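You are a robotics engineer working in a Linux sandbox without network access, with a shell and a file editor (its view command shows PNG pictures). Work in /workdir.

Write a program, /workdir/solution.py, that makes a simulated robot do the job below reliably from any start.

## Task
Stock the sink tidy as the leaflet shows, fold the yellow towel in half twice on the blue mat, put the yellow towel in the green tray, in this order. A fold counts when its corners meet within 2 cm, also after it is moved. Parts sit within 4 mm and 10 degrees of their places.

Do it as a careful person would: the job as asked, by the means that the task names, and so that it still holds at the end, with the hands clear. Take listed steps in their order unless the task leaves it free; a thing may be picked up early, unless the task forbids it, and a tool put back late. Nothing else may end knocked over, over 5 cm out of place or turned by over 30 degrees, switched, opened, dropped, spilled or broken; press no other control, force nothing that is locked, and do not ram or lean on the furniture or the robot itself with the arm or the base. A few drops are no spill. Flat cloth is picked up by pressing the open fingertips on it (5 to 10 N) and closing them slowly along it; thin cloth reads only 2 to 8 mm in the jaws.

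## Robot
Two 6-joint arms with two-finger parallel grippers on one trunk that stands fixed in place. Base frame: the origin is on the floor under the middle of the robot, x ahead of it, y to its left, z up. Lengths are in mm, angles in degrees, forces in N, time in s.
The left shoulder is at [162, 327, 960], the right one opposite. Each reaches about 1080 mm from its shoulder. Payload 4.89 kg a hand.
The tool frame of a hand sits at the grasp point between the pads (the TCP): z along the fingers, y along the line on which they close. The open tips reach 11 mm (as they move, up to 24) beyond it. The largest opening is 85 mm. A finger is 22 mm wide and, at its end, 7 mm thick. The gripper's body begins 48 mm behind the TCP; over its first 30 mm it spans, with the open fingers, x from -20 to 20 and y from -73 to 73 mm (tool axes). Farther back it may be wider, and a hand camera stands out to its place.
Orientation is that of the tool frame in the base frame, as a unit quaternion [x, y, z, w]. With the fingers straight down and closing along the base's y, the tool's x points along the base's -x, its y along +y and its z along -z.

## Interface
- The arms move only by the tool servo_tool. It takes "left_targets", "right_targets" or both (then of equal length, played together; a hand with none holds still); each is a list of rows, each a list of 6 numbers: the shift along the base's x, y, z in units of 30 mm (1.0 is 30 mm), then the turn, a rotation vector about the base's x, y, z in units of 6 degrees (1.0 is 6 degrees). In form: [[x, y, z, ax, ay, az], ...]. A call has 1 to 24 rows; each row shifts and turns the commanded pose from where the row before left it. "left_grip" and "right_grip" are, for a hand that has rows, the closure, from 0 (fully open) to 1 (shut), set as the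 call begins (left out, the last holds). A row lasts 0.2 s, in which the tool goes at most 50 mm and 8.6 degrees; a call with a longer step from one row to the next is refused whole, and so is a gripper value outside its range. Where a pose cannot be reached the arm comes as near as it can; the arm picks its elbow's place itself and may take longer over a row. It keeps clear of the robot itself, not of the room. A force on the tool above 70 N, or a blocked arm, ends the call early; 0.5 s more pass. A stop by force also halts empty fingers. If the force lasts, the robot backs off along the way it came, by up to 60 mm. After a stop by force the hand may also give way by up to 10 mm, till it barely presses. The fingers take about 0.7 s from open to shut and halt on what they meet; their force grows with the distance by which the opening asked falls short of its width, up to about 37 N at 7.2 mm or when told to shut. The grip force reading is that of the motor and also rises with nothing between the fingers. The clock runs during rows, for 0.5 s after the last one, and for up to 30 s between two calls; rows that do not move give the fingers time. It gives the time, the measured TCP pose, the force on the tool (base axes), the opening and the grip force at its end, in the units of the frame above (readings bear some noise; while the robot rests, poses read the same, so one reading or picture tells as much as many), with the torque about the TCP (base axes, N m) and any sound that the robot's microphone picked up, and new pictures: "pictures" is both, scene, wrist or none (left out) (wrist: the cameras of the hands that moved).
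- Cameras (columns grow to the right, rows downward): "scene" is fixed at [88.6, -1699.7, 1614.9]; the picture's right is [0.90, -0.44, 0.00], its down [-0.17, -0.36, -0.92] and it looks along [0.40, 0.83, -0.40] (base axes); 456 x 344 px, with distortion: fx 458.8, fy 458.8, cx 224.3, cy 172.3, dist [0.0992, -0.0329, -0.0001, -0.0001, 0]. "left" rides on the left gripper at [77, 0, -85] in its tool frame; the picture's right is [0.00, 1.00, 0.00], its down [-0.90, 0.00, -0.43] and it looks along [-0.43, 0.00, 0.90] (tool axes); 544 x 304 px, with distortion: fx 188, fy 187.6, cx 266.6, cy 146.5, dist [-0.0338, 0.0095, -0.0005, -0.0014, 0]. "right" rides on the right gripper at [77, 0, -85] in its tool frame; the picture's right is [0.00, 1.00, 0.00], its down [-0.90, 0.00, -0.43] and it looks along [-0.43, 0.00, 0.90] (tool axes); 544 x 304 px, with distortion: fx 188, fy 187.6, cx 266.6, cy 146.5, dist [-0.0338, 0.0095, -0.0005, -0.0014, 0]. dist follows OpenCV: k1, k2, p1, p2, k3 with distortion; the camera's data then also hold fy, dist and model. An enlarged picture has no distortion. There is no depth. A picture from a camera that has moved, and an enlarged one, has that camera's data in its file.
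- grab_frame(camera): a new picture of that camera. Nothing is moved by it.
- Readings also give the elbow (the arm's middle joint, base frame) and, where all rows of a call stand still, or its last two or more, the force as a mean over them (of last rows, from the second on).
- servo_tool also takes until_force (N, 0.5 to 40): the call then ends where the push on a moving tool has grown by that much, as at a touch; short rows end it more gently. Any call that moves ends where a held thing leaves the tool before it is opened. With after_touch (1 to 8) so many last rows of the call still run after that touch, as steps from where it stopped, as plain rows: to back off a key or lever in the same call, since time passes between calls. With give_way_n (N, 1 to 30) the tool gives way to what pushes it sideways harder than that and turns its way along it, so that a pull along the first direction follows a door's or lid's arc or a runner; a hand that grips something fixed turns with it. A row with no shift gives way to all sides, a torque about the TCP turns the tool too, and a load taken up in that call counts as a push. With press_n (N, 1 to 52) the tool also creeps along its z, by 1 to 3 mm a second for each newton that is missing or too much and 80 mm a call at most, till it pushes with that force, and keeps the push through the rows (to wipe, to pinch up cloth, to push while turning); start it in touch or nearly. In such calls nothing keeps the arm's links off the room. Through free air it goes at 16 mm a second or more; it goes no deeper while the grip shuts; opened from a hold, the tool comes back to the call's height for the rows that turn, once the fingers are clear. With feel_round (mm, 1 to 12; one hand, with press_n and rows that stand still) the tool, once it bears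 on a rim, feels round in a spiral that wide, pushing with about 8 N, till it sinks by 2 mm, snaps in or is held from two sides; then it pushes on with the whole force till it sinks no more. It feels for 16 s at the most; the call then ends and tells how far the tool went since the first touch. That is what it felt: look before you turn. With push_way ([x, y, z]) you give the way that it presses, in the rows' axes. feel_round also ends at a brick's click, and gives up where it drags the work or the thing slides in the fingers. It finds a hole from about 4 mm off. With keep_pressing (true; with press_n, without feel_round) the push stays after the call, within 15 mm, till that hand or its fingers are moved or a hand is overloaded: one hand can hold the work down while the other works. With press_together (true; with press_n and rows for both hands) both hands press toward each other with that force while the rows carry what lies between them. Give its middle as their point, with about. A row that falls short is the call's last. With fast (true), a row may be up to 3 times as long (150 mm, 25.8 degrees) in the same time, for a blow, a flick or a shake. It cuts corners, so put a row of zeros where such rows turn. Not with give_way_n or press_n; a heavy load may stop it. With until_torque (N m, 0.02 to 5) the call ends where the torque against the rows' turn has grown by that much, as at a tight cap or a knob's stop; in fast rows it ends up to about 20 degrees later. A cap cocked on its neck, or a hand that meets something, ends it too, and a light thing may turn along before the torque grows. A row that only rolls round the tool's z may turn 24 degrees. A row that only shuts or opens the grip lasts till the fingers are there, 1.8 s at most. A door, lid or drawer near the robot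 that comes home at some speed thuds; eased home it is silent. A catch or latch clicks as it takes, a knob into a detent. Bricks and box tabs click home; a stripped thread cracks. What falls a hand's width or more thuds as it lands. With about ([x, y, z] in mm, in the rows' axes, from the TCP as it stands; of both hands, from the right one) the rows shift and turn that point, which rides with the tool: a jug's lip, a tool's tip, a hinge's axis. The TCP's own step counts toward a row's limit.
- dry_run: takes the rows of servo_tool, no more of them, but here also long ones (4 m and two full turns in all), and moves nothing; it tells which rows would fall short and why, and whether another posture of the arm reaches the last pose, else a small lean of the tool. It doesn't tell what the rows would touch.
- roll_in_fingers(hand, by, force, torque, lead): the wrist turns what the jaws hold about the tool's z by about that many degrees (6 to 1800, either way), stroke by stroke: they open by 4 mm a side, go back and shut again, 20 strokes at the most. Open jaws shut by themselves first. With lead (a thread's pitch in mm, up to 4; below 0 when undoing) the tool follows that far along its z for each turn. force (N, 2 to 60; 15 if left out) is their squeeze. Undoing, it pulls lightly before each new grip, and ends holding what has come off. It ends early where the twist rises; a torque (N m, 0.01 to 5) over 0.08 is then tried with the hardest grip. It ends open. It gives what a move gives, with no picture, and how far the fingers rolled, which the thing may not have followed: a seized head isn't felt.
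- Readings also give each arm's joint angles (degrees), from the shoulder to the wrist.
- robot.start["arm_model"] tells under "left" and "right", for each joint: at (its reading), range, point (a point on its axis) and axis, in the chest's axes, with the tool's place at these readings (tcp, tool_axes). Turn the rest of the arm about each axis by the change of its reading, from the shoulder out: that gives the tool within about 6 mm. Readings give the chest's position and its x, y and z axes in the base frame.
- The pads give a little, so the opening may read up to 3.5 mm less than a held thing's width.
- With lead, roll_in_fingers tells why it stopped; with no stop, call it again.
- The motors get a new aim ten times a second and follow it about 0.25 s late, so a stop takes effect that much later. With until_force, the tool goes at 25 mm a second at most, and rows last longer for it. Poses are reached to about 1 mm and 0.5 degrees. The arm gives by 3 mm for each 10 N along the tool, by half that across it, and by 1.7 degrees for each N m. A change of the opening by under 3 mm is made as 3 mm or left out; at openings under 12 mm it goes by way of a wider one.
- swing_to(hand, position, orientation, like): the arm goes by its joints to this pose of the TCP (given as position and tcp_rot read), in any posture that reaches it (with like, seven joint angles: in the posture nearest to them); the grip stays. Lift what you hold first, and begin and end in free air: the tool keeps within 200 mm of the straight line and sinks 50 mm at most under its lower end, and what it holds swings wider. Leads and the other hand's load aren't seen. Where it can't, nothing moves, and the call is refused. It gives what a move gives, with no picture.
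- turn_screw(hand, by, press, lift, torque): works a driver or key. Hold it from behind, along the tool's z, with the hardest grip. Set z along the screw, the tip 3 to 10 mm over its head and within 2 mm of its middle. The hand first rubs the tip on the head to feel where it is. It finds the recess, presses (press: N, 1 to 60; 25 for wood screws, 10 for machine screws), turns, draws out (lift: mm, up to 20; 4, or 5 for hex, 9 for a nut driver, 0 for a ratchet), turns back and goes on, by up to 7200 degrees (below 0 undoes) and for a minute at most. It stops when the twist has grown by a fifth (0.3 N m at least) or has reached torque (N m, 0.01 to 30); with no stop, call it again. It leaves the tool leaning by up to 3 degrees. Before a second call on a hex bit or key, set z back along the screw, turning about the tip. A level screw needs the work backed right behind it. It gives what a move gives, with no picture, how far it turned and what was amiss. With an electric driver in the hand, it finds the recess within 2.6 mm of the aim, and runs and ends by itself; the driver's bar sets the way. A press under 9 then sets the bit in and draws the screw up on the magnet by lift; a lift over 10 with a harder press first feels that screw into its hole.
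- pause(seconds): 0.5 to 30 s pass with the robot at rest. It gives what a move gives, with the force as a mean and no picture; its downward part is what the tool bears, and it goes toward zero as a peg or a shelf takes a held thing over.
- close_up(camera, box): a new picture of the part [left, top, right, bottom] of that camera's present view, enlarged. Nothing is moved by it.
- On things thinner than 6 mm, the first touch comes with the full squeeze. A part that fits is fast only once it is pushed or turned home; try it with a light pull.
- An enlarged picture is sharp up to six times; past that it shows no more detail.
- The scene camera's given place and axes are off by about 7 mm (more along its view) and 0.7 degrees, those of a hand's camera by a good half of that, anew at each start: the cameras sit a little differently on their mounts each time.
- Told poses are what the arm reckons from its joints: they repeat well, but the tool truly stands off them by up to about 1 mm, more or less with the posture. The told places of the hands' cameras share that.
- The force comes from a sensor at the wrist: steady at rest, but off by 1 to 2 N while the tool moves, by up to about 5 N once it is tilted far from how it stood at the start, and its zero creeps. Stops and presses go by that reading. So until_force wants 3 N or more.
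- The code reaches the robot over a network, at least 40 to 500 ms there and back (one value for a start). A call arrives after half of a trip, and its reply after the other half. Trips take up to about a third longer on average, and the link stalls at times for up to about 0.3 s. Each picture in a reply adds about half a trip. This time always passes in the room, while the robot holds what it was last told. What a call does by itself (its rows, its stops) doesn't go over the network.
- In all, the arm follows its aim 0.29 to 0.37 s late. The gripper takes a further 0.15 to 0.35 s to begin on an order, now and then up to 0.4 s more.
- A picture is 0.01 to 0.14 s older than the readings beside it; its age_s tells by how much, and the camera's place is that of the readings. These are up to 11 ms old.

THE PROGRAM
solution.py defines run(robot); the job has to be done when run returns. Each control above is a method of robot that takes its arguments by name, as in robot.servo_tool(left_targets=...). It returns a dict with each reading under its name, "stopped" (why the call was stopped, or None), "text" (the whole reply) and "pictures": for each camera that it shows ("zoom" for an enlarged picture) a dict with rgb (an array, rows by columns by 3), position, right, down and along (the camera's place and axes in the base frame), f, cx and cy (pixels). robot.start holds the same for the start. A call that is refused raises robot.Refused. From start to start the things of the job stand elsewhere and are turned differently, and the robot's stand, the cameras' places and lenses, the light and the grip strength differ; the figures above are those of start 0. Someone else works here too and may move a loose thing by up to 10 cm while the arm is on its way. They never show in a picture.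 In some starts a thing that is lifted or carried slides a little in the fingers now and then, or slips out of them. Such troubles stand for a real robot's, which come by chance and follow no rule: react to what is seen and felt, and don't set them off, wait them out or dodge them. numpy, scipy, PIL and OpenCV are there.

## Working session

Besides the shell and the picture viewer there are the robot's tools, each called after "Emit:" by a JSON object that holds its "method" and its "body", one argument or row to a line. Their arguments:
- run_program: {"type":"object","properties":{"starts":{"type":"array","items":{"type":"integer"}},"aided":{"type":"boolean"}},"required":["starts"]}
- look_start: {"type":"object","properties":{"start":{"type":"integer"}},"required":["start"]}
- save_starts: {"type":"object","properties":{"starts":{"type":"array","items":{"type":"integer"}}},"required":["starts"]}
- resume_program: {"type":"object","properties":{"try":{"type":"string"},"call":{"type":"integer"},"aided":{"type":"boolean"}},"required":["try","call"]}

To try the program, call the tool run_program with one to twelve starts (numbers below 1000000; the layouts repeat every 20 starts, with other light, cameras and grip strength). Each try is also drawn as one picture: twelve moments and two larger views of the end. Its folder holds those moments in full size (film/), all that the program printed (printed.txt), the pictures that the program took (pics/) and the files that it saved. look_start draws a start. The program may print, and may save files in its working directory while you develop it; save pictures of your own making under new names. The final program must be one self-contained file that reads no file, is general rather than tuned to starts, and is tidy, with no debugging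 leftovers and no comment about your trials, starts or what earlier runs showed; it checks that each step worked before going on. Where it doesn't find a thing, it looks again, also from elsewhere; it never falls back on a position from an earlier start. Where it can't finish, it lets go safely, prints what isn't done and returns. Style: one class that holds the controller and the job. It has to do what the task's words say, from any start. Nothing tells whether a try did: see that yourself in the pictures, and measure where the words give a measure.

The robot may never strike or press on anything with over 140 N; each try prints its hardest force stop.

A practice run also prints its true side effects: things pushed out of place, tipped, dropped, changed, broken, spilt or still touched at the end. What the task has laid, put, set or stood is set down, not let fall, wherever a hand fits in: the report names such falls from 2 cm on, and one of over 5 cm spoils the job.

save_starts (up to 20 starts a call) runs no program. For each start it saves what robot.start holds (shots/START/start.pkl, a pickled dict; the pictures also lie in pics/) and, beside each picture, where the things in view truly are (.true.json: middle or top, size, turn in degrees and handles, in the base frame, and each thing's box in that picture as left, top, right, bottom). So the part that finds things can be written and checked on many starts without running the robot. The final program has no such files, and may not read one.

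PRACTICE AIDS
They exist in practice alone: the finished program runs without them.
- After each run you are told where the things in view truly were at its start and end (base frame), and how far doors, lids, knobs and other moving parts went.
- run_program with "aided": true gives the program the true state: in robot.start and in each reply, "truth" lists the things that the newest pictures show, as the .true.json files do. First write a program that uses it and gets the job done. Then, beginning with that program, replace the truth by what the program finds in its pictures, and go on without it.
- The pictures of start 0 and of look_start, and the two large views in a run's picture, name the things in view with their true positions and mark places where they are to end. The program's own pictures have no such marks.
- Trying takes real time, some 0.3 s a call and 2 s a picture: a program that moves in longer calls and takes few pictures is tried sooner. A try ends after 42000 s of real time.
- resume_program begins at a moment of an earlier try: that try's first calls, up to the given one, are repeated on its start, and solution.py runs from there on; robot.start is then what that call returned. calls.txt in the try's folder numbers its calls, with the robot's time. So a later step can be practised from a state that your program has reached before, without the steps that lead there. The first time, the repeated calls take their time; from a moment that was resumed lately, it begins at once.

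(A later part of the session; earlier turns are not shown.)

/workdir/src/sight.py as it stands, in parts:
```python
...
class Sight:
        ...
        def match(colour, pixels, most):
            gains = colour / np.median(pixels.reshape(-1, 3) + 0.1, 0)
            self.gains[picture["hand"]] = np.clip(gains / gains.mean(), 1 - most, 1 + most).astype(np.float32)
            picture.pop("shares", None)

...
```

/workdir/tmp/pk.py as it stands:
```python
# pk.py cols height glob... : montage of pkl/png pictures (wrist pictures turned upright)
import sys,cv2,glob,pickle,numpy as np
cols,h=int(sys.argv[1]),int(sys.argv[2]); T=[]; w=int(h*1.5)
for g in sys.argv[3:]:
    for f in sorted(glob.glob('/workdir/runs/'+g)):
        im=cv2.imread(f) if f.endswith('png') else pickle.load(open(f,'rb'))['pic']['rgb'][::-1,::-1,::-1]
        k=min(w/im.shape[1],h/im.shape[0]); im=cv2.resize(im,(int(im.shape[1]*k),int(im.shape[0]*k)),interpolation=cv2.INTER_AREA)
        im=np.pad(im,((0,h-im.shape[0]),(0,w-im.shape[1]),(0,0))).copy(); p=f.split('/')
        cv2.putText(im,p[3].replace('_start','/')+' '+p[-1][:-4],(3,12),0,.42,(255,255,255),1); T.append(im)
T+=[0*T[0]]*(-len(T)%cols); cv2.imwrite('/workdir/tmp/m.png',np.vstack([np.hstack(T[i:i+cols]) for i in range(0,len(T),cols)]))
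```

```bash
cd /workdir && cat > tmp/car.py <<'E'
# carry analysis: offsets of c2,c3,c0 from c1 in the quarter's own frame (a = toward crease 1, b = toward crease 2)
import sys,re,ast,glob,numpy as np
for run in sys.argv[1:]:
  for d in sorted(glob.glob(f'/workdir/runs/{run}*')):
    L=open(d+'/log.txt').read().split('\n'); k=[i for i,l in enumerate(L) if l.startswith('TRAY')]
    if not k: continue
    print('==',d[14:]); ax=None; 
    for i,l in enumerate(L[k[0]:],k[0]):
        m=re.match(r'(SHEET \w+|PEEK \w+|SHOT \w+) (\[\[.*?\]\])(.*)',l)
        if l.startswith('HELD'): print('      held',re.sub(r"\('[lr]', ",'(',l[5:]).split(' t ')[0])
        if not m: continue
        C=np.array(ast.literal_eval(m[2]))*1.; D=np.linalg.norm(C[:,None]-C,axis=2)
        if m[1].startswith('SHEET'):
            Q=np.array(ast.literal_eval(next(x for x in L[i:] if x.startswith('QUAD')).split(' ',2)[2]))[:,:2]*1.
            j=np.linalg.norm(Q-C[1,:2],axis=1).argmin(); far=Q[3-j]; e=[far-Q[x] for x in range(4) if x not in(j,3-j)]; e.sort(key=lambda v:-np.linalg.norm(v))
            ax=np.array([v/np.linalg.norm(v) for v in e]); ln=[round(np.linalg.norm(v)) for v in e]
            print('   quad c1',C[1].astype(int).tolist(),ln,'c2,c3,c0',[np.r_[ax@(C[x]-C[1])[:2],(C[x]-C[1])[2]].round().astype(int).tolist() for x in(2,3,0)],'spread',round(D.max()))
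        elif m[1].startswith('SHOT'): print('      shot',re.sub(r"\('[lr]', ",'(',m[3]).split(' t ')[0])
E
python3 tmp/car.py 065
```

```text
== 065_start362
   quad c1 [14, -150, 0] [208, 148] c2,c3,c0 [[-7, 0, 2], [0, -1, 9], [-3, 3, 9]] spread 10
   quad c1 [-39, -134, -12] [202, 149] c2,c3,c0 [[-6, 0, -2], [-6, 0, 9], [-7, 4, 7]] spread 11
      shot  [(0, [20, 4, -35]), (1, [3, -1, -28]), (2, [6, -1, -40]), (3, [15, 1, -24])] 4.4 [4, -100, 29]
      held [(0, [19, 3, -35]), (1, [3, -2, -29]), (2, [7, -1, -41]), (3, [15, 0, -24])]
      held [(0, [20, 3, -34]), (1, [3, -1, -29]), (2, [6, -1, -41]), (3, [15, 2, -24])]
   quad c1 [71, -342, 4] [216, 153] c2,c3,c0 [[-8, -3, 2], [5, 9, 13], [-3, 11, 13]] spread 20
== 065_start363
   quad c1 [-5, -152, 0] [210, 151] c2,c3,c0 [[-4, -5, 2], [3, -4, 8], [2, -3, 10]] spread 11
   quad c1 [-37, -142, -5] [207, 151] c2,c3,c0 [[-3, -5, 1], [1, -5, 8], [-1, -3, 8]] spread 9
      shot  [(0, [-21, 2, -18]), (1, [-17, -1, -23]), (2, [-22, 0, -23]), (3, [-24, 1, -20])] 4.4 [5, -113, 29]
      held [(0, [-22, 2, -20]), (1, [-18, 0, -24]), (2, [-24, 1, -23]), (3, [-26, 2, -20])]
      held [(0, [-22, 3, -19]), (1, [-19, 0, -24]), (2, [-24, 1, -24]), (3, [-25, 2, -20])]
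   quad c1 [177, -408, 5] [218, 155] c2,c3,c0 [[3, 0, 2], [19, 1, 8], [19, 6, 9]] spread 22
== 065_start364
   quad c1 [7, -155, 0] [212, 151] c2,c3,c0 [[-5, -4, 3], [-2, -3, 13], [-2, -1, 14]] spread 14
   quad c1 [-30, -142, 0] [211, 149] c2,c3,c0 [[-5, -4, 3], [-2, -2, 13], [-2, 0, 13]] spread 13
      shot  [(0, [1, 2, -28]), (1, [-7, -1, -6]), (2, [-8, -1, -24]), (3, [-5, 0, -28])] 3.6 [6, -116, 28]
      held [(0, [1, 1, -28]), (1, [-7, -1, -7]), (2, [-8, -1, -26]), (3, [-5, 1, -28])]
      held [(0, [1, 1, -28]), (1, [-7, -1, -7]), (2, [-8, -1, -25]), (3, [-5, 1, -29])]
   quad c1 [147, -382, 4] [216, 153] c2,c3,c0 [[-5, -4, 3], [-6, 2, 10], [-5, 7, 9]] spread 13
== 065_start366
   quad c1 [11, -147, 0] [213, 151] c2,c3,c0 [[-2, -3, 2], [1, -6, 9], [0, -6, 11]] spread 13
   quad c1 [-35, -129, -10] [196, 150] c2,c3,c0 [[-1, -3, 1], [-3, -7, 8], [-4, -7, 10]] spread 13
      shot  [(0, [-4, 2, -27]), (1, [-6, -1, -20]), (2, [-8, 0, -20]), (3, [-10, 1, -28])] 4.2 [6, -100, 28]
      held [(0, [-3, 2, -26]), (1, [-6, -1, -22]), (2, [-8, 0, -20]), (3, [-9, 1, -26])]
      held [(0, [-4, 2, -26]), (1, [-6, 0, -21]), (2, [-8, -1, -21]), (3, [-9, 1, -27])]
   quad c1 [77, -334, 4] [216, 151] c2,c3,c0 [[4, 0, 2], [12, 2, 9], [12, 10, 8]] spread 18
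== 065_start371
   quad c1 [22, -152, 0] [211, 132] c2,c3,c0 [[-2, 0, 4], [6, -7, 34], [-8, -4, 10]] spread 35
   quad c1 [-17, -150, 0] [207, 131] c2,c3,c0 [[-3, 0, 2], [8, -28, 20], [-10, -5, 5]] spread 35
   quad c1 [-35, -144, -15] [168, 137] c2,c3,c0 [[-2, -2, 0], [1, -32, 19], [-10, -4, -4]] spread 37
      shot  [(1, [-7, -2, -25]), (2, [-7, -1, -29])] 4.4 [-5, -100, 29]
      held [(1, [-5, -1, -26]), (2, [-8, -1, -27])]
      held [(1, [-6, -2, -26]), (2, [-8, -1, -28])]
   quad c1 [75, -331, 4] [219, 144] c2,c3,c0 [[0, 2, 2], [8, -14, 33], [-17, 9, 0]] spread 47
== 065_start372
   quad c1 [17, -150, 0] [214, 150] c2,c3,c0 [[-2, -3, 2], [-4, 0, 9], [-6, 0, 11]] spread 13
   quad c1 [-37, -133, -3] [212, 150] c2,c3,c0 [[-2, -3, 2], [-5, 0, 10], [-7, 0, 12]] spread 14
      shot  [(0, [10, 2, -23]), (1, [-5, -1, -19]), (2, [-7, -1, -21]), (3, [2, 0, -29])] 3.9 [5, -103, 29]
      held [(0, [12, 1, -23]), (1, [-8, -1, -20]), (2, [-8, -1, -22]), (3, [2, 0, -29])]
      held [(0, [12, 1, -23]), (1, [-7, -1, -20]), (2, [-8, 0, -22]), (3, [2, 1, -29])]
   quad c1 [382, -237, 4] [211, 158] c2,c3,c0 [[2, 0, 2], [-1, 3, 10], [-1, 18, 7]] spread 19
== 065_start373
   quad c1 [11, -150, 0] [213, 151] c2,c3,c0 [[-3, -2, 2], [4, -1, 10], [3, 1, 11]] spread 12
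   quad c1 [-36, -137, -9] [196, 151] c2,c3,c0 [[-2, -3, 1], [-2, 1, 12], [-2, 2, 13]] spread 13
   quad c1 [-40, -135, -18] [191, 152] c2,c3,c0 [[-2, -3, 1], [-5, 3, 13], [-6, 4, 15]] spread 16
      shot  [(0, [20, 9, -28]), (1, [13, -1, -26]), (2, [17, -1, -30]), (3, [18, 2, -12])] 4.3 [0, -98, 28]
      held [(0, [22, 10, -24]), (1, [13, -1, -27]), (2, [16, -1, -31]), (3, [17, 2, -11])]
      held [(0, [21, 12, -25]), (1, [14, -1, -27]), (2, [16, -1, -31]), (3, [18, 2, -12])]
   quad c1 [58, -313, 4] [214, 153] c2,c3,c0 [[0, 1, 2], [14, 19, 10], [2, 17, 10]] spread 26
== 065_start378
   quad c1 [-4, -140, 0] [212, 151] c2,c3,c0 [[-4, -6, 2], [2, -1, 10], [-1, 0, 10]] spread 11
   quad c1 [-40, -130, -8] [205, 151] c2,c3,c0 [[-5, -7, 1], [-2, -2, 10], [-5, 0, 9]] spread 11
      shot  [(0, [-7, 2, -29]), (1, [-9, 0, -24]), (2, [-17, -1, -29]), (3, [-13, 1, -28])] 4.0 [5, -105, 28]
      held [(0, [-6, 1, -28]), (1, [-9, -2, -25]), (2, [-17, -1, -28]), (3, [-14, 1, -27])]
      held [(0, [-6, 2, -28]), (1, [-9, -1, -25]), (2, [-17, 0, -28]), (3, [-14, 1, -27])]
   quad c1 [106, -370, 4] [217, 154] c2,c3,c0 [[2, -3, 3], [10, 2, 10], [9, 11, 8]] spread 17
== 065_start379
   quad c1 [14, -151, 0] [216, 152] c2,c3,c0 [[0, -4, 1], [5, -17, 14], [-4, -3, 12]] spread 22
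   quad c1 [-38, -129, -12] [215, 151] c2,c3,c0 [[-1, -4, 1], [-2, -17, 12], [-9, -4, 8]] spread 21
      shot  [(0, [13, 1, -37]), (1, [6, -1, -21]), (2, [3, 0, -23]), (3, [-10, 1, -34])] 3.8 [6, -113, 28]
      held [(0, [14, 1, -37]), (1, [7, -1, -23]), (2, [3, 0, -23]), (3, [-9, 1, -34])]
      held [(0, [14, 2, -36]), (1, [7, -1, -23]), (2, [3, -1, -23]), (3, [-9, 1, -33])]
   quad c1 [129, -366, 4] [218, 151] c2,c3,c0 [[4, 1, 2], [6, -10, 10], [-3, 7, 5]] spread 20
```

```bash
cd /workdir && for k in '1, 42' '2, 50'; do echo "== $k"; grep -h "PINCH ($k)" runs/06[345]_start*/log.txt | grep -oE '\], [0-9.]+\)' | tr -d '],)' | sort -n | tr -d '\n'; echo; done; cat tmp/fake3.py; cat tmp/ed.py; grep -E 'LANE|CORN|TAUT|SHEET|QUAD|END|FAIL|PEEK|mv (travel|pinch|follow)|   !' runs/065_start375/log.txt | tail -22 | cut -c1-220
```

```text
== 1, 42
 1.9 2.0 2.1 2.2 2.2 2.2 2.3 2.3 2.3 2.3 2.3 2.3 2.3 2.3 2.3 2.3 2.4 2.4 2.4 2.4 2.4 2.4 2.4 2.4 2.4 2.4 2.4 2.4 2.4 2.4 2.4 2.4 2.4 2.4 2.5 2.5 2.5 2.5 2.5 2.5 2.5 2.5 2.5 2.5 2.5 2.6 2.7 2.7 2.7 2.7 2.7 2.7 2.8 2.8 2.8 2.8 2.8 2.9 2.9 2.9 2.9 2.9 3.0 3.0 3.0 3.2 3.2 3.2 3.2 3.3 3.6 3.6 3.6 3.7 3.7 4.0 7.6 11.6
== 2, 50
 1.9 2.1 4.7 5.9 6.0 6.4 6.4 6.4 6.4 6.5 6.5 6.8 6.8 6.8 6.8 7.0 7.0 7.0 7.1 7.2 7.2 7.2 7.3 7.3 7.8 8.0 8.0 8.1 8.3 10.4 12.4 13.6
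# kinematic check of the cloth pipeline
import sys; sys.path[:0]=['/workdir','/workdir/src']
from cloth import *
import pickle,os
LAY=pickle.load(open('/workdir/tmp/layouts.pkl','rb'))
I=lambda a: np.round(a).astype(int).tolist()
class F(Motion,Sight,Cloth):
    def __init__(s,n,var=0):
        L=s.L=LAY[n]; s.var=var; short=n in(3,6,18); t=L['white sink tidy']; c=np.array(t['centre'][:2]); side=-s.heading(t['yaw']); g=L['linen tray']
        s.C=np.array(L['yellow towel']['own_corners'])
        s.back=np.array([0,1.]) if short else np.array([1.,0]); s.aside=np.array([-s.back[1],s.back[0]]); s.origin=np.array([715,-230.]) if short else np.array([620,L['yellow towel']['centre'][1]+13])
        s.blocks={'brown tray':(c+side*50,t['yaw'],(190,330),752),'tidy':(c,t['yaw'],(64,282),766),'soap':(c-s.heading(t['yaw']+90)*88,t['yaw'],(48,80),793),'brush':(c+s.heading(t['yaw']+90)*46,t['yaw'],(47,47),812),'bottle':(c+s.heading(t['yaw']+90)*110,t['yaw'],(46,46),880),'green tray':(np.array(g['top'][:2]),g['yaw']+90,(272,207),768)}
        for k,(d,h) in enumerate(((425,60),(450,120),(480,190),(510,270))): s.blocks[k]=(s.origin+s.back*(d+150),s.bearing(s.back),(300,1200),TABLE+h)
        s.Q={h:s.pose((430,470*SIDE[h]),1090) for h in HANDS}; s.state={h+k:v for h in HANDS for k,v in (('_finger_gap',3),('_grasp_force',30),('_ft_force',[0,0,0]),('_wrist_torque',[0,0,0]))}; s.mounts={h:(0,1) for h in HANDS}; s.bad=[]; s.t=0; s.nc=0; s.no=0; s.all=[]
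    def where(s,h): return s.Q[h].copy()
    def servo(s,**k):
        s.t+=0.8+0.2*max(len(v) for v in k.values() if isinstance(v,list))
        for h in HANDS:
            if h+'_targets' in k:
                r=np.sum(k[h+'_targets'],0); s.Q[h]=s.Q[h]+[*(r[:3]*30+TIP*np.radians(6)*np.array([-r[4],r[3],0])),0,-r[4]*6,r[3]*6]
                s.state[h+'_ft_force']=[0,0,10*('press_n' in k)]
        return {'stopped':None}
    def move(s,ways,step=46,gap=None,rest=0,until_force=None,**k):
        if until_force: ways={h:[s.Q[h]+(w[0]-s.Q[h])*.55] for h,w in ways.items()}
        P=s.spread(ways,step); n=len(next(iter(P.values()))); g=gap if gap is not None else 4 if sys._getframe(2).f_code.co_name=='glide' else 30; s.t+=0.2*(n+rest)+0.6
        w=[(h[0],I([x.min() for x in s.room(h,P[h],g)])) for h in P]; ap=s.apart(*[P[h] if h in P else np.repeat(s.where(h)[None],n,0) for h in HANDS],g).min()
        f=sys._getframe(1); who=[]
        while f.f_code.co_name not in('fold_towel','<module>'): who.append(f.f_code.co_name); f=f.f_back
        why=[]
        for h in P:
            B,R,_=s.arm(h,P[h],g); keep=s.blocks
            for k in keep:
                s.blocks={k:keep[k]}; d=(s.distance(B[:,:-10])-R[:-10]).min(0)
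                if d.min()<3: why.append((h[0],k,int(d.argmin())))
            s.blocks=keep
        rec=('/'.join(who[::-1][-3:]),{h[0]:I(ways[h][-1]) for h in ways},[x[1] for x in w],round(ap),why); s.all.append(rec)
        if (min(min(x[1]) for x in w)<3 and not(who[0]=='scoop' and not why and w[0][1][1]>3)) or ap<5: s.bad.append(rec)
        for h in ways: s.Q[h]=np.array(ways[h][-1]); s.state[h+'_ft_force']=[0,0,0]
    def look(s,*a,**k): return None
    def calibrate(s,h): pass
    variant=eval(os.environ.get('V','0,56'))
    def snap(s,*a): return (0,0),1
    def margin(s,*a): return 0
    def look_down(s,*a): return None
    def find_corners(s,p,m,half):
        b=s.bearing(s.back); return [(1.7,np.r_[s.C[1,:2],b+161,b+249])]
    def tips_of(s,*a): return [(s.C[0,:2],s.bearing(s.back)+4,60)] 
    def shove(s,hand,a,b):
        super().shove(hand,a,b); c,n=s.heading(-int(os.environ.get('R',4))); u=s.unit(b-a); s.P=(s.P-a-17*u)@np.array([[c,n],[-n,c]])+b+3*u
    def find_lane(s,*a):
        super().find_lane(*a); s.lanes=getattr(s,'lanes',[])+[I(s.spot(140))]
    def plan_carry(s,*a):
        r=super().plan_carry(*a); s.plan=(I(r[1]),round(s.bearing(r[2])),r[3]); return r

    def sight_tail(s,tail,way): return {h:p+way for h,p in tail.items()},0
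    def find_outlines(s,hand,m,reach,whole=0):
        f=sys._getframe(2); who=f.f_code.co_name; s.no+=1
        box=lambda lo,hi,r,l: np.array([s.spot(*p) for p in ((lo,r),(lo,l),(hi,l),(hi,r))])
        if who=='flatten':
            s.nc+=1; s.P=box(0,225,-145,145) if s.nc>1 or not s.var else box(0,225,-145,115)
            if s.nc==2: s.P=box(70,300,-145,145)
        elif who=='jut_out' and f.f_locals['_']==0 if who=='jut_out' and isinstance(f.f_locals.get('_'),int) else False:
            c,n=s.heading(SLANT); s.P=np.array([s.spot(*p) for p in np.array([(0,-145),(0,145*(f.f_locals['side']>0)),(200,145*(f.f_locals['side']>0)),(200,-145)])@np.array([[c,n],[-n,c]])+[BRINK-JUT+145*n,0]])
        elif who!='jut_out': s.P=box(0,200,0,140)
        r=s.lines(s.P[[0,1,2,3,0]],pitch=1)[0]
        if who=='jut_out': s.clear=getattr(s,'clear',[])+[round(s.distance(np.c_[r,np.full(len(r),742)]).min())]
        return [r]

    pass

    def find_end(s,hand,near,*a): return near,0

    def find_tip(s,hand,near,way,reach=40,chord=22):
        if chord==30: return s.tips_of()[0]
        d,a,f=[(110,-80,60),(160,-90,95),(70,-50,20),(150,-55,130)][s.var]
        return (s.spot(d,a),s.bearing(s.back)+f,90) if reach in(82,25) else (near,0,90)
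    def find_tray(s,hand): s.look_over(hand,s.blocks['green tray'][0],280)
if __name__=='__main__':
  for a in sys.argv[1:]:
    n,var=map(int,(a+':0').split(':')[:2]); d=F(n,var); d.fold_towel(); d.put_in_tray()
    strip=np.array([[*d.spot(x,y),0] for x in range(0,301,25) for y in (-145,145)])
    if 1: print(a,'lane',d.lanes,'free',round(d.distance(strip).min()),'t',round(d.t),d.clear,d.plan)
    for b in (d.all if a.endswith(':v') else d.bad): print('    ',*b)
import re
class Ed:
    def __init__(e,f): e.f=f; e.s=open(f).read()
    def rep(e,a,b,n=1):
        assert e.s.count(a)==n,(e.s.count(a),a); e.s=e.s.replace(a,b); return e
    def method(e,name,new):
        m=re.search(r'    def '+name+r'\(.*?(?=\n    (?:def |@static)|\Z)',e.s,re.S); e.s=e.s[:m.start()]+new.strip('\n')+'\n'+e.s[m.end():]; return e
    def save(e): open(e.f,'w').write(e.s)
  mv travel 270.9 {'l': [653, 163, 792, -93, 1, 4]} [('l', [33, 241])] ap 61 err [0.8] gap [42.3, 41.7] 
  mv pinch 272.6 {'l': [653, 163, 760, -93, 1, 4], 'r': [639, -89, 759, -93, 1, 0]} [('l', [21, 273]), ('r', [73, 189])] ap 100 err [0.3, 0.4] gap [42.3, 41.7] 
  mv pinch 273.9 {'l': [653, 163, 742, -93, 1, 4], 'r': [639, -89, 741, -93, 1, 0]} [('l', [11, 279]), ('r', [55, 190])] ap 101 err [0.7, 0.6] gap [42.3, 41.7] 
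  mv pinch 285.2 {'l': [672, 162, 746, -93, 4, 4], 'r': [657, -90, 745, -93, 5, 0]} [('l', [12, 276]), ('r', [53, 191])] ap 101 err [3.9, 3.8] gap [2.7, 2.1] 
  mv follow 286.7 {'l': [677, 162, 790, -93, 4, 4], 'r': [662, -91, 790, -93, 5, 0]} [('l', [11, 265]), ('r', [53, 191])] ap 101 err [0.3, 0.6] gap [2.7, 2.1] 
  mv follow 290.8 {'l': [895, 150, 1157, -90, 19, -2], 'r': [896, -107, 1157, -89, 22, 8]} [('l', [31, 15]), ('r', [101, 27])] ap 101 err [1.2, 1.2] gap [2.7, 1.5] 
PEEK lay_forward_hang [[273, 146, 416], [268, -146, 431], [284, -125, 15], [227, 143, 57]] 0.08
  mv follow 294.6 {'l': [650, 149, 980, -90, 0, 4], 'r': [651, -108, 980, -89, 0, 0]} [('l', [204, 13]), ('r', [256, 16])] ap 105 err [1.2, 1.2] gap [2.7, 1.5] 
  mv follow 296.9 {'l': [692, 149, 764, -90, 0, 4], 'r': [693, -108, 764, -89, 0, 0]} [('l', [30, 204]), ('r', [79, 192])] ap 105 err [0.8, 0.2] gap [2.7, 1.5] 
  mv travel 303.9 {'l': [430, 470, 1090, 0, 0, 0]} [('l', [83, 227])] ap 105 err [0.8] gap [31.5, 32.1] 
  mv travel 306.0 {'r': [775, 32, 1000, -90, 3, 2]} [('r', [125, 41])] ap 374 err [0.4] gap [31.5, 84.9] 
SHEET find_quad [[57, 152, 6], [49, -143, 3], [229, -137, 0], [223, 149, 18]] 0.59 d12,d03 180 166 spread 341 t 306.0 call 174
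QUAD flatten [[243, 161, 6], [241, -135, 3], [0, 161, 3], [-3, -142, 3]]
  mv travel 308.7 {'r': [846, -97, 821, -90, -1, 0]} [('r', [80, 40])] ap 374 err [0.6] gap [31.5, 42.0] 
  mv travel 312.4 {'l': [846, 166, 822, 90, 2, 15]} [('l', [14, 77])] ap 30 err [0.7] gap [41.7, 42.0] 
END take_edge l ([243, 180], 17) [(3, [-20, -31, 18])]
END take_edge r ([243, -136], 2) [(2, [-14, -1, 0])]
  mv travel 314.3 {'r': [848, -98, 791, -90, -1, 0]} [('r', [59, 61])] ap 28 err [0.2] gap [41.7, 42.0] 
  mv travel 316.9 {'l': [847, 182, 791, 90, -1, 0]} [('l', [-17, 63])] ap 28 err [1.5] gap [41.7, 42.0] 
  mv pinch 320.1 {'l': [847, 182, 759, 90, -1, 0], 'r': [848, -98, 759, -90, -1, 0]} [('l', [-17, 95]), ('r', [48, 64])] ap 72 err [19.2, 1.1] gap [46.8, 42.0] fell short
FAIL Trouble('a move ended early: fell short')  in flatten
PEEK end [[57, 153, 6], [49, -143, 3], [229, -137, 0], [223, 148, 19]] 0.59
```

```bash
cd /workdir && ls runs/065_start375 | tail -16 | tr '\n' ' '; python3 tmp/pk.py 3 300 '065_start375/03[0-9]*'
```

```text
034_take_edger.pkl 035_find_quadr.pkl 036_take_edgel.pkl 037_take_edger.pkl 038_lay_forward_hang.png 039_find_quadr.pkl 040_take_edgel.pkl 041_take_edger.pkl 042_end.png calls.txt film film.png log.txt pics printed.txt solution.py 
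```

View /workdir/tmp/m.png

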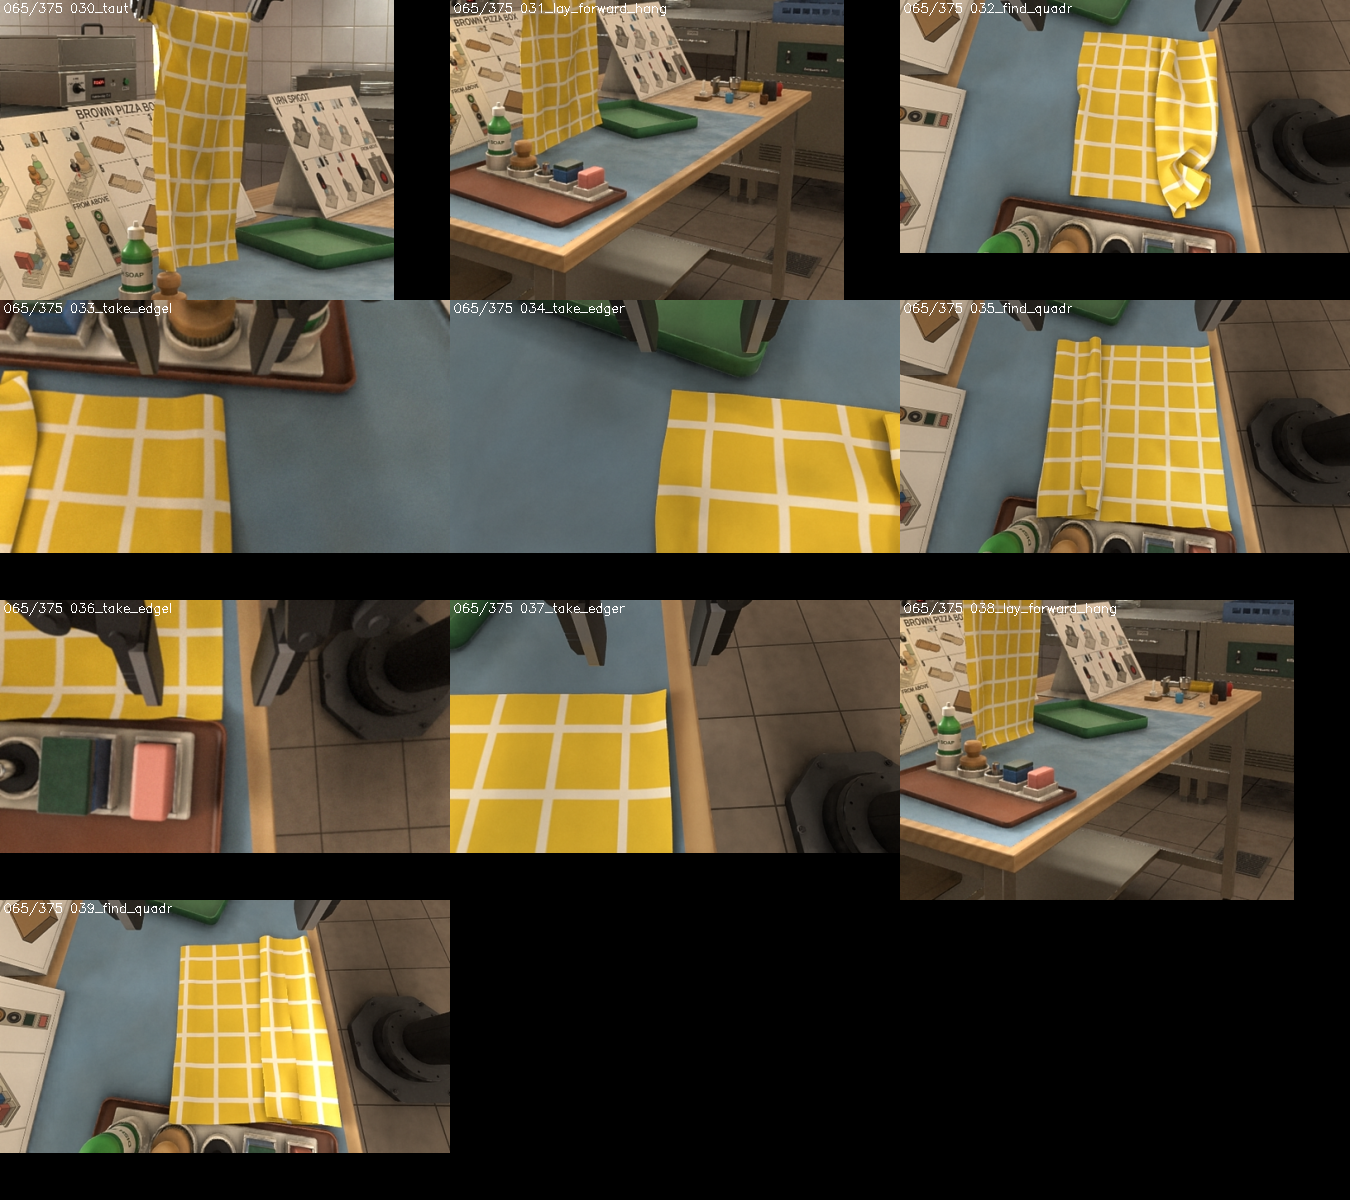

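```bash
cd /workdir && grep -nE '   !|TOOK|SEATED|FAIL|part bottle|tidy \[' runs/065_start373/log.txt | head -24 | cut -c1-200; grep -B3 -A3 -m1 '   !' runs/065_start373/log.txt | cut -c1-200; echo; for s in 371 379; do awk '/^TAIL/{f=1} /^TRAY/{f=0} f' runs/065_start$s/log.txt | grep -E 'SHEET|QUAD|SHOT|PINCH|END|pic|mv follow' | cut -c1-210 | tail -22; done
```

```text
18:   tidy [-1.4, -1.0, -0.2] score 0.34
19:   part bottle [-1.5, -0.8, -0.2] merit 1.37
26:   part bottle [-0.5, -0.7, -0.2] merit 1.07
30:TOOK bottle (0, 6) 42.4 13.8
31:   ! 31.4 stopped in row 5 (left hand): the held thing left the tool; the comman []
38:   tidy [-1.4, -0.9, -0.2] score 0.34
39:   part bottle None merit 0.63
48:   tidy [-2.1, -0.6, -0.2] score 0.33
49:   part bottle None merit 0.68
58:   tidy [-1.6, -0.8, -0.2] score 0.32
59:   part bottle [-17.9, -12.3, -19.2] merit 0.86
66:   part bottle None merit 0.62
72:   tidy [-1.4, -0.8, -0.2] score 0.34
73:   part bottle None merit 0.68
82:   tidy [-2.1, -0.4, -0.2] score 0.34
83:   part bottle None merit 0.66
92:   tidy [-1.8, -0.8, -0.2] score 0.33
93:   part bottle [-17.6, -22.2, -19.2] merit 0.83
100:   part bottle None merit 0.64
106:   tidy [-1.2, -0.8, -0.2] score 0.33
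107:   part bottle None merit 0.64
116:   tidy [-1.8, -0.8, -0.2] score 0.33
117:   part bottle None merit 0.68
126:   tidy [-1.9, -1.0, -0.2] score 0.33
  mv grip 27.4 {'l': [932, 201, 807, -2, 6, 0]} [('l', [46, 36])] ap 445 err [0.7] gap [62.4, 85.3] 
  jaws 37 [(42.4, 13.8)]
TOOK bottle (0, 6) 42.4 13.8
   ! 31.4 stopped in row 5 (left hand): the held thing left the tool; the comman []
  mv carry 32.8 {'l': [909, 110, 853, -2, 6, 0]} [('l', [46, 35])] ap 428 err [0.4] gap [35.9, 85.3] 
  jaws 62 [(62.1, 0.0)]
  mv travel 36.3 {'l': [776, 168, 1020, -2, 0, 0]} [('l', [66, 35])] ap 425 err [0.5] gap [85.3, 85.3] 

  mv follow 279.8 {'l': [648, -15, 795, 101, 2, -12], 'r': [697, -257, 795, 100, 0, 0]} [('l', [67, 156]), ('r', [39, 223])] ap 130 err [0.5, 0.8] gap [2.3, 2.3] 
  mv follow 282.1 {'l': [608, -22, 753, 101, 2, -12], 'r': [656, -265, 753, 100, 0, 0]} [('l', [61, 150]), ('r', [12, 230])] ap 130 err [0.4, 0.5] gap [2.3, 2.3] 
  mv follow 286.9 {'l': [569, -30, 830, 101, 2, -12], 'r': [617, -272, 830, 100, 0, 0]} [('l', [62, 144]), ('r', [12, 228])] ap 130 err [0.3, 1.0] gap [28.3, 28.3] 
 pic 037_find_quadr call 149
SHEET find_quad [[-46, 146, -12], [7, -142, 4], [6, -143, 11], [-47, 137, -7]] 0.52 d12,d03 7 10 spread 295 t 293.1 call 149
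QUAD jut_out [[155, 188, 2], [212, -106, 1], [-48, 146, 14], [7, -145, 1]]
SHOT scoop [[-35, 128, 41], [7, -142, 4], [6, -143, 11], [-32, 128, 42]] [('l', 0, [6, 1, -27]), ('l', 3, [3, 0, -27])] 2.9 [-26, 108, 25] t 308.8 call 155
 pic 039_fold_twicer call 157
END fold_twice r ([150, 187], 1) []
PINCH (2, 50) {'r': ([139, 141, 3], [12, 0, -2], 2.1)} t 338.6 call 171
  mv follow 343.6 {'l': [621, -216, 797, 11, 0, 0], 'r': [796, -176, 797, 11, -11, -4]} [('l', [23, 72]), ('r', [24, 34])] ap 23 err [1.8, 3.7] gap [2.9, 2.1] 
  mv follow 346.1 {'l': [628, -261, 753, 10, 0, 0], 'r': [805, -218, 753, 10, -12, -3]} [('l', [44, 38]), ('r', [62, 87])] ap 26 err [0.5, 1.1] gap [2.9, 2.1] 
  mv follow 352.1 {'l': [638, -308, 830, 10, 5, -6], 'r': [815, -265, 830, 10, -8, -2]} [('l', [29, 23]), ('r', [28, 95])] ap 24 err [3.8, 3.6] gap [27.6, 28.1] 
 pic 040_find_trayr call 178
  mv follow 259.7 {'l': [652, 25, 795, 101, 1, -4], 'r': [700, -224, 795, -80, 0, 0]} [('l', [110, 158]), ('r', [93, 213])] ap 54 err [0.8, 0.4] gap [2.9, 2.6] 
  mv follow 261.8 {'l': [612, 18, 753, 101, 1, -4], 'r': [660, -231, 753, -80, 0, 0]} [('l', [68, 152]), ('r', [68, 252])] ap 54 err [0.3, 0.8] gap [2.9, 2.6] 
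  mv follow 266.2 {'l': [573, 10, 830, 101, 1, -4], 'r': [621, -238, 830, -80, 0, 0]} [('l', [68, 146]), ('r', [68, 270])] ap 52 err [0.5, 1.1] gap [28.2, 28.5] 
 pic 037_find_quadr call 148
SHEET find_quad [[-46, 149, -9], [7, -142, 5], [7, -144, 9], [-42, 140, -4]] 0.51 d12,d03 4 11 spread 298 t 272.3 call 148
QUAD jut_out [[152, 186, 2], [208, -107, 1], [-48, 149, 4], [6, -145, 2]]
SHOT scoop [[-38, 131, 39], [7, -142, 5], [7, -144, 9], [-30, 124, 37]] [('l', 0, [8, 2, -26]), ('l', 3, [2, -1, -18])] 12.5 [-26, 111, 25] t 287.1 call 154
 pic 039_fold_twicer call 156
END fold_twice r ([153, 185], 2) []
PINCH (2, 50) {'r': ([141, 140, 0], [11, 1, -7], 7.0)} t 309.1 call 165
  mv follow 313.5 {'l': [622, -183, 797, 11, 0, 0], 'r': [794, -143, 797, 11, -11, -4]} [('l', [23, 96]), ('r', [51, 46])] ap 18 err [0.6, 2.2] gap [3.2, 7.0] 
  mv follow 315.7 {'l': [628, -228, 753, 11, 0, 0], 'r': [802, -185, 753, 11, -11, -4]} [('l', [68, 63]), ('r', [65, 76])] ap 30 err [2.3, 1.2] gap [3.2, 7.0] 
  mv follow 321.2 {'l': [637, -276, 830, 11, 3, -3], 'r': [811, -232, 830, 11, -8, -2]} [('l', [61, 30]), ('r', [53, 90])] ap 21 err [3.6, 2.7] gap [28.5, 28.2] 
 pic 040_find_trayr call 172
```

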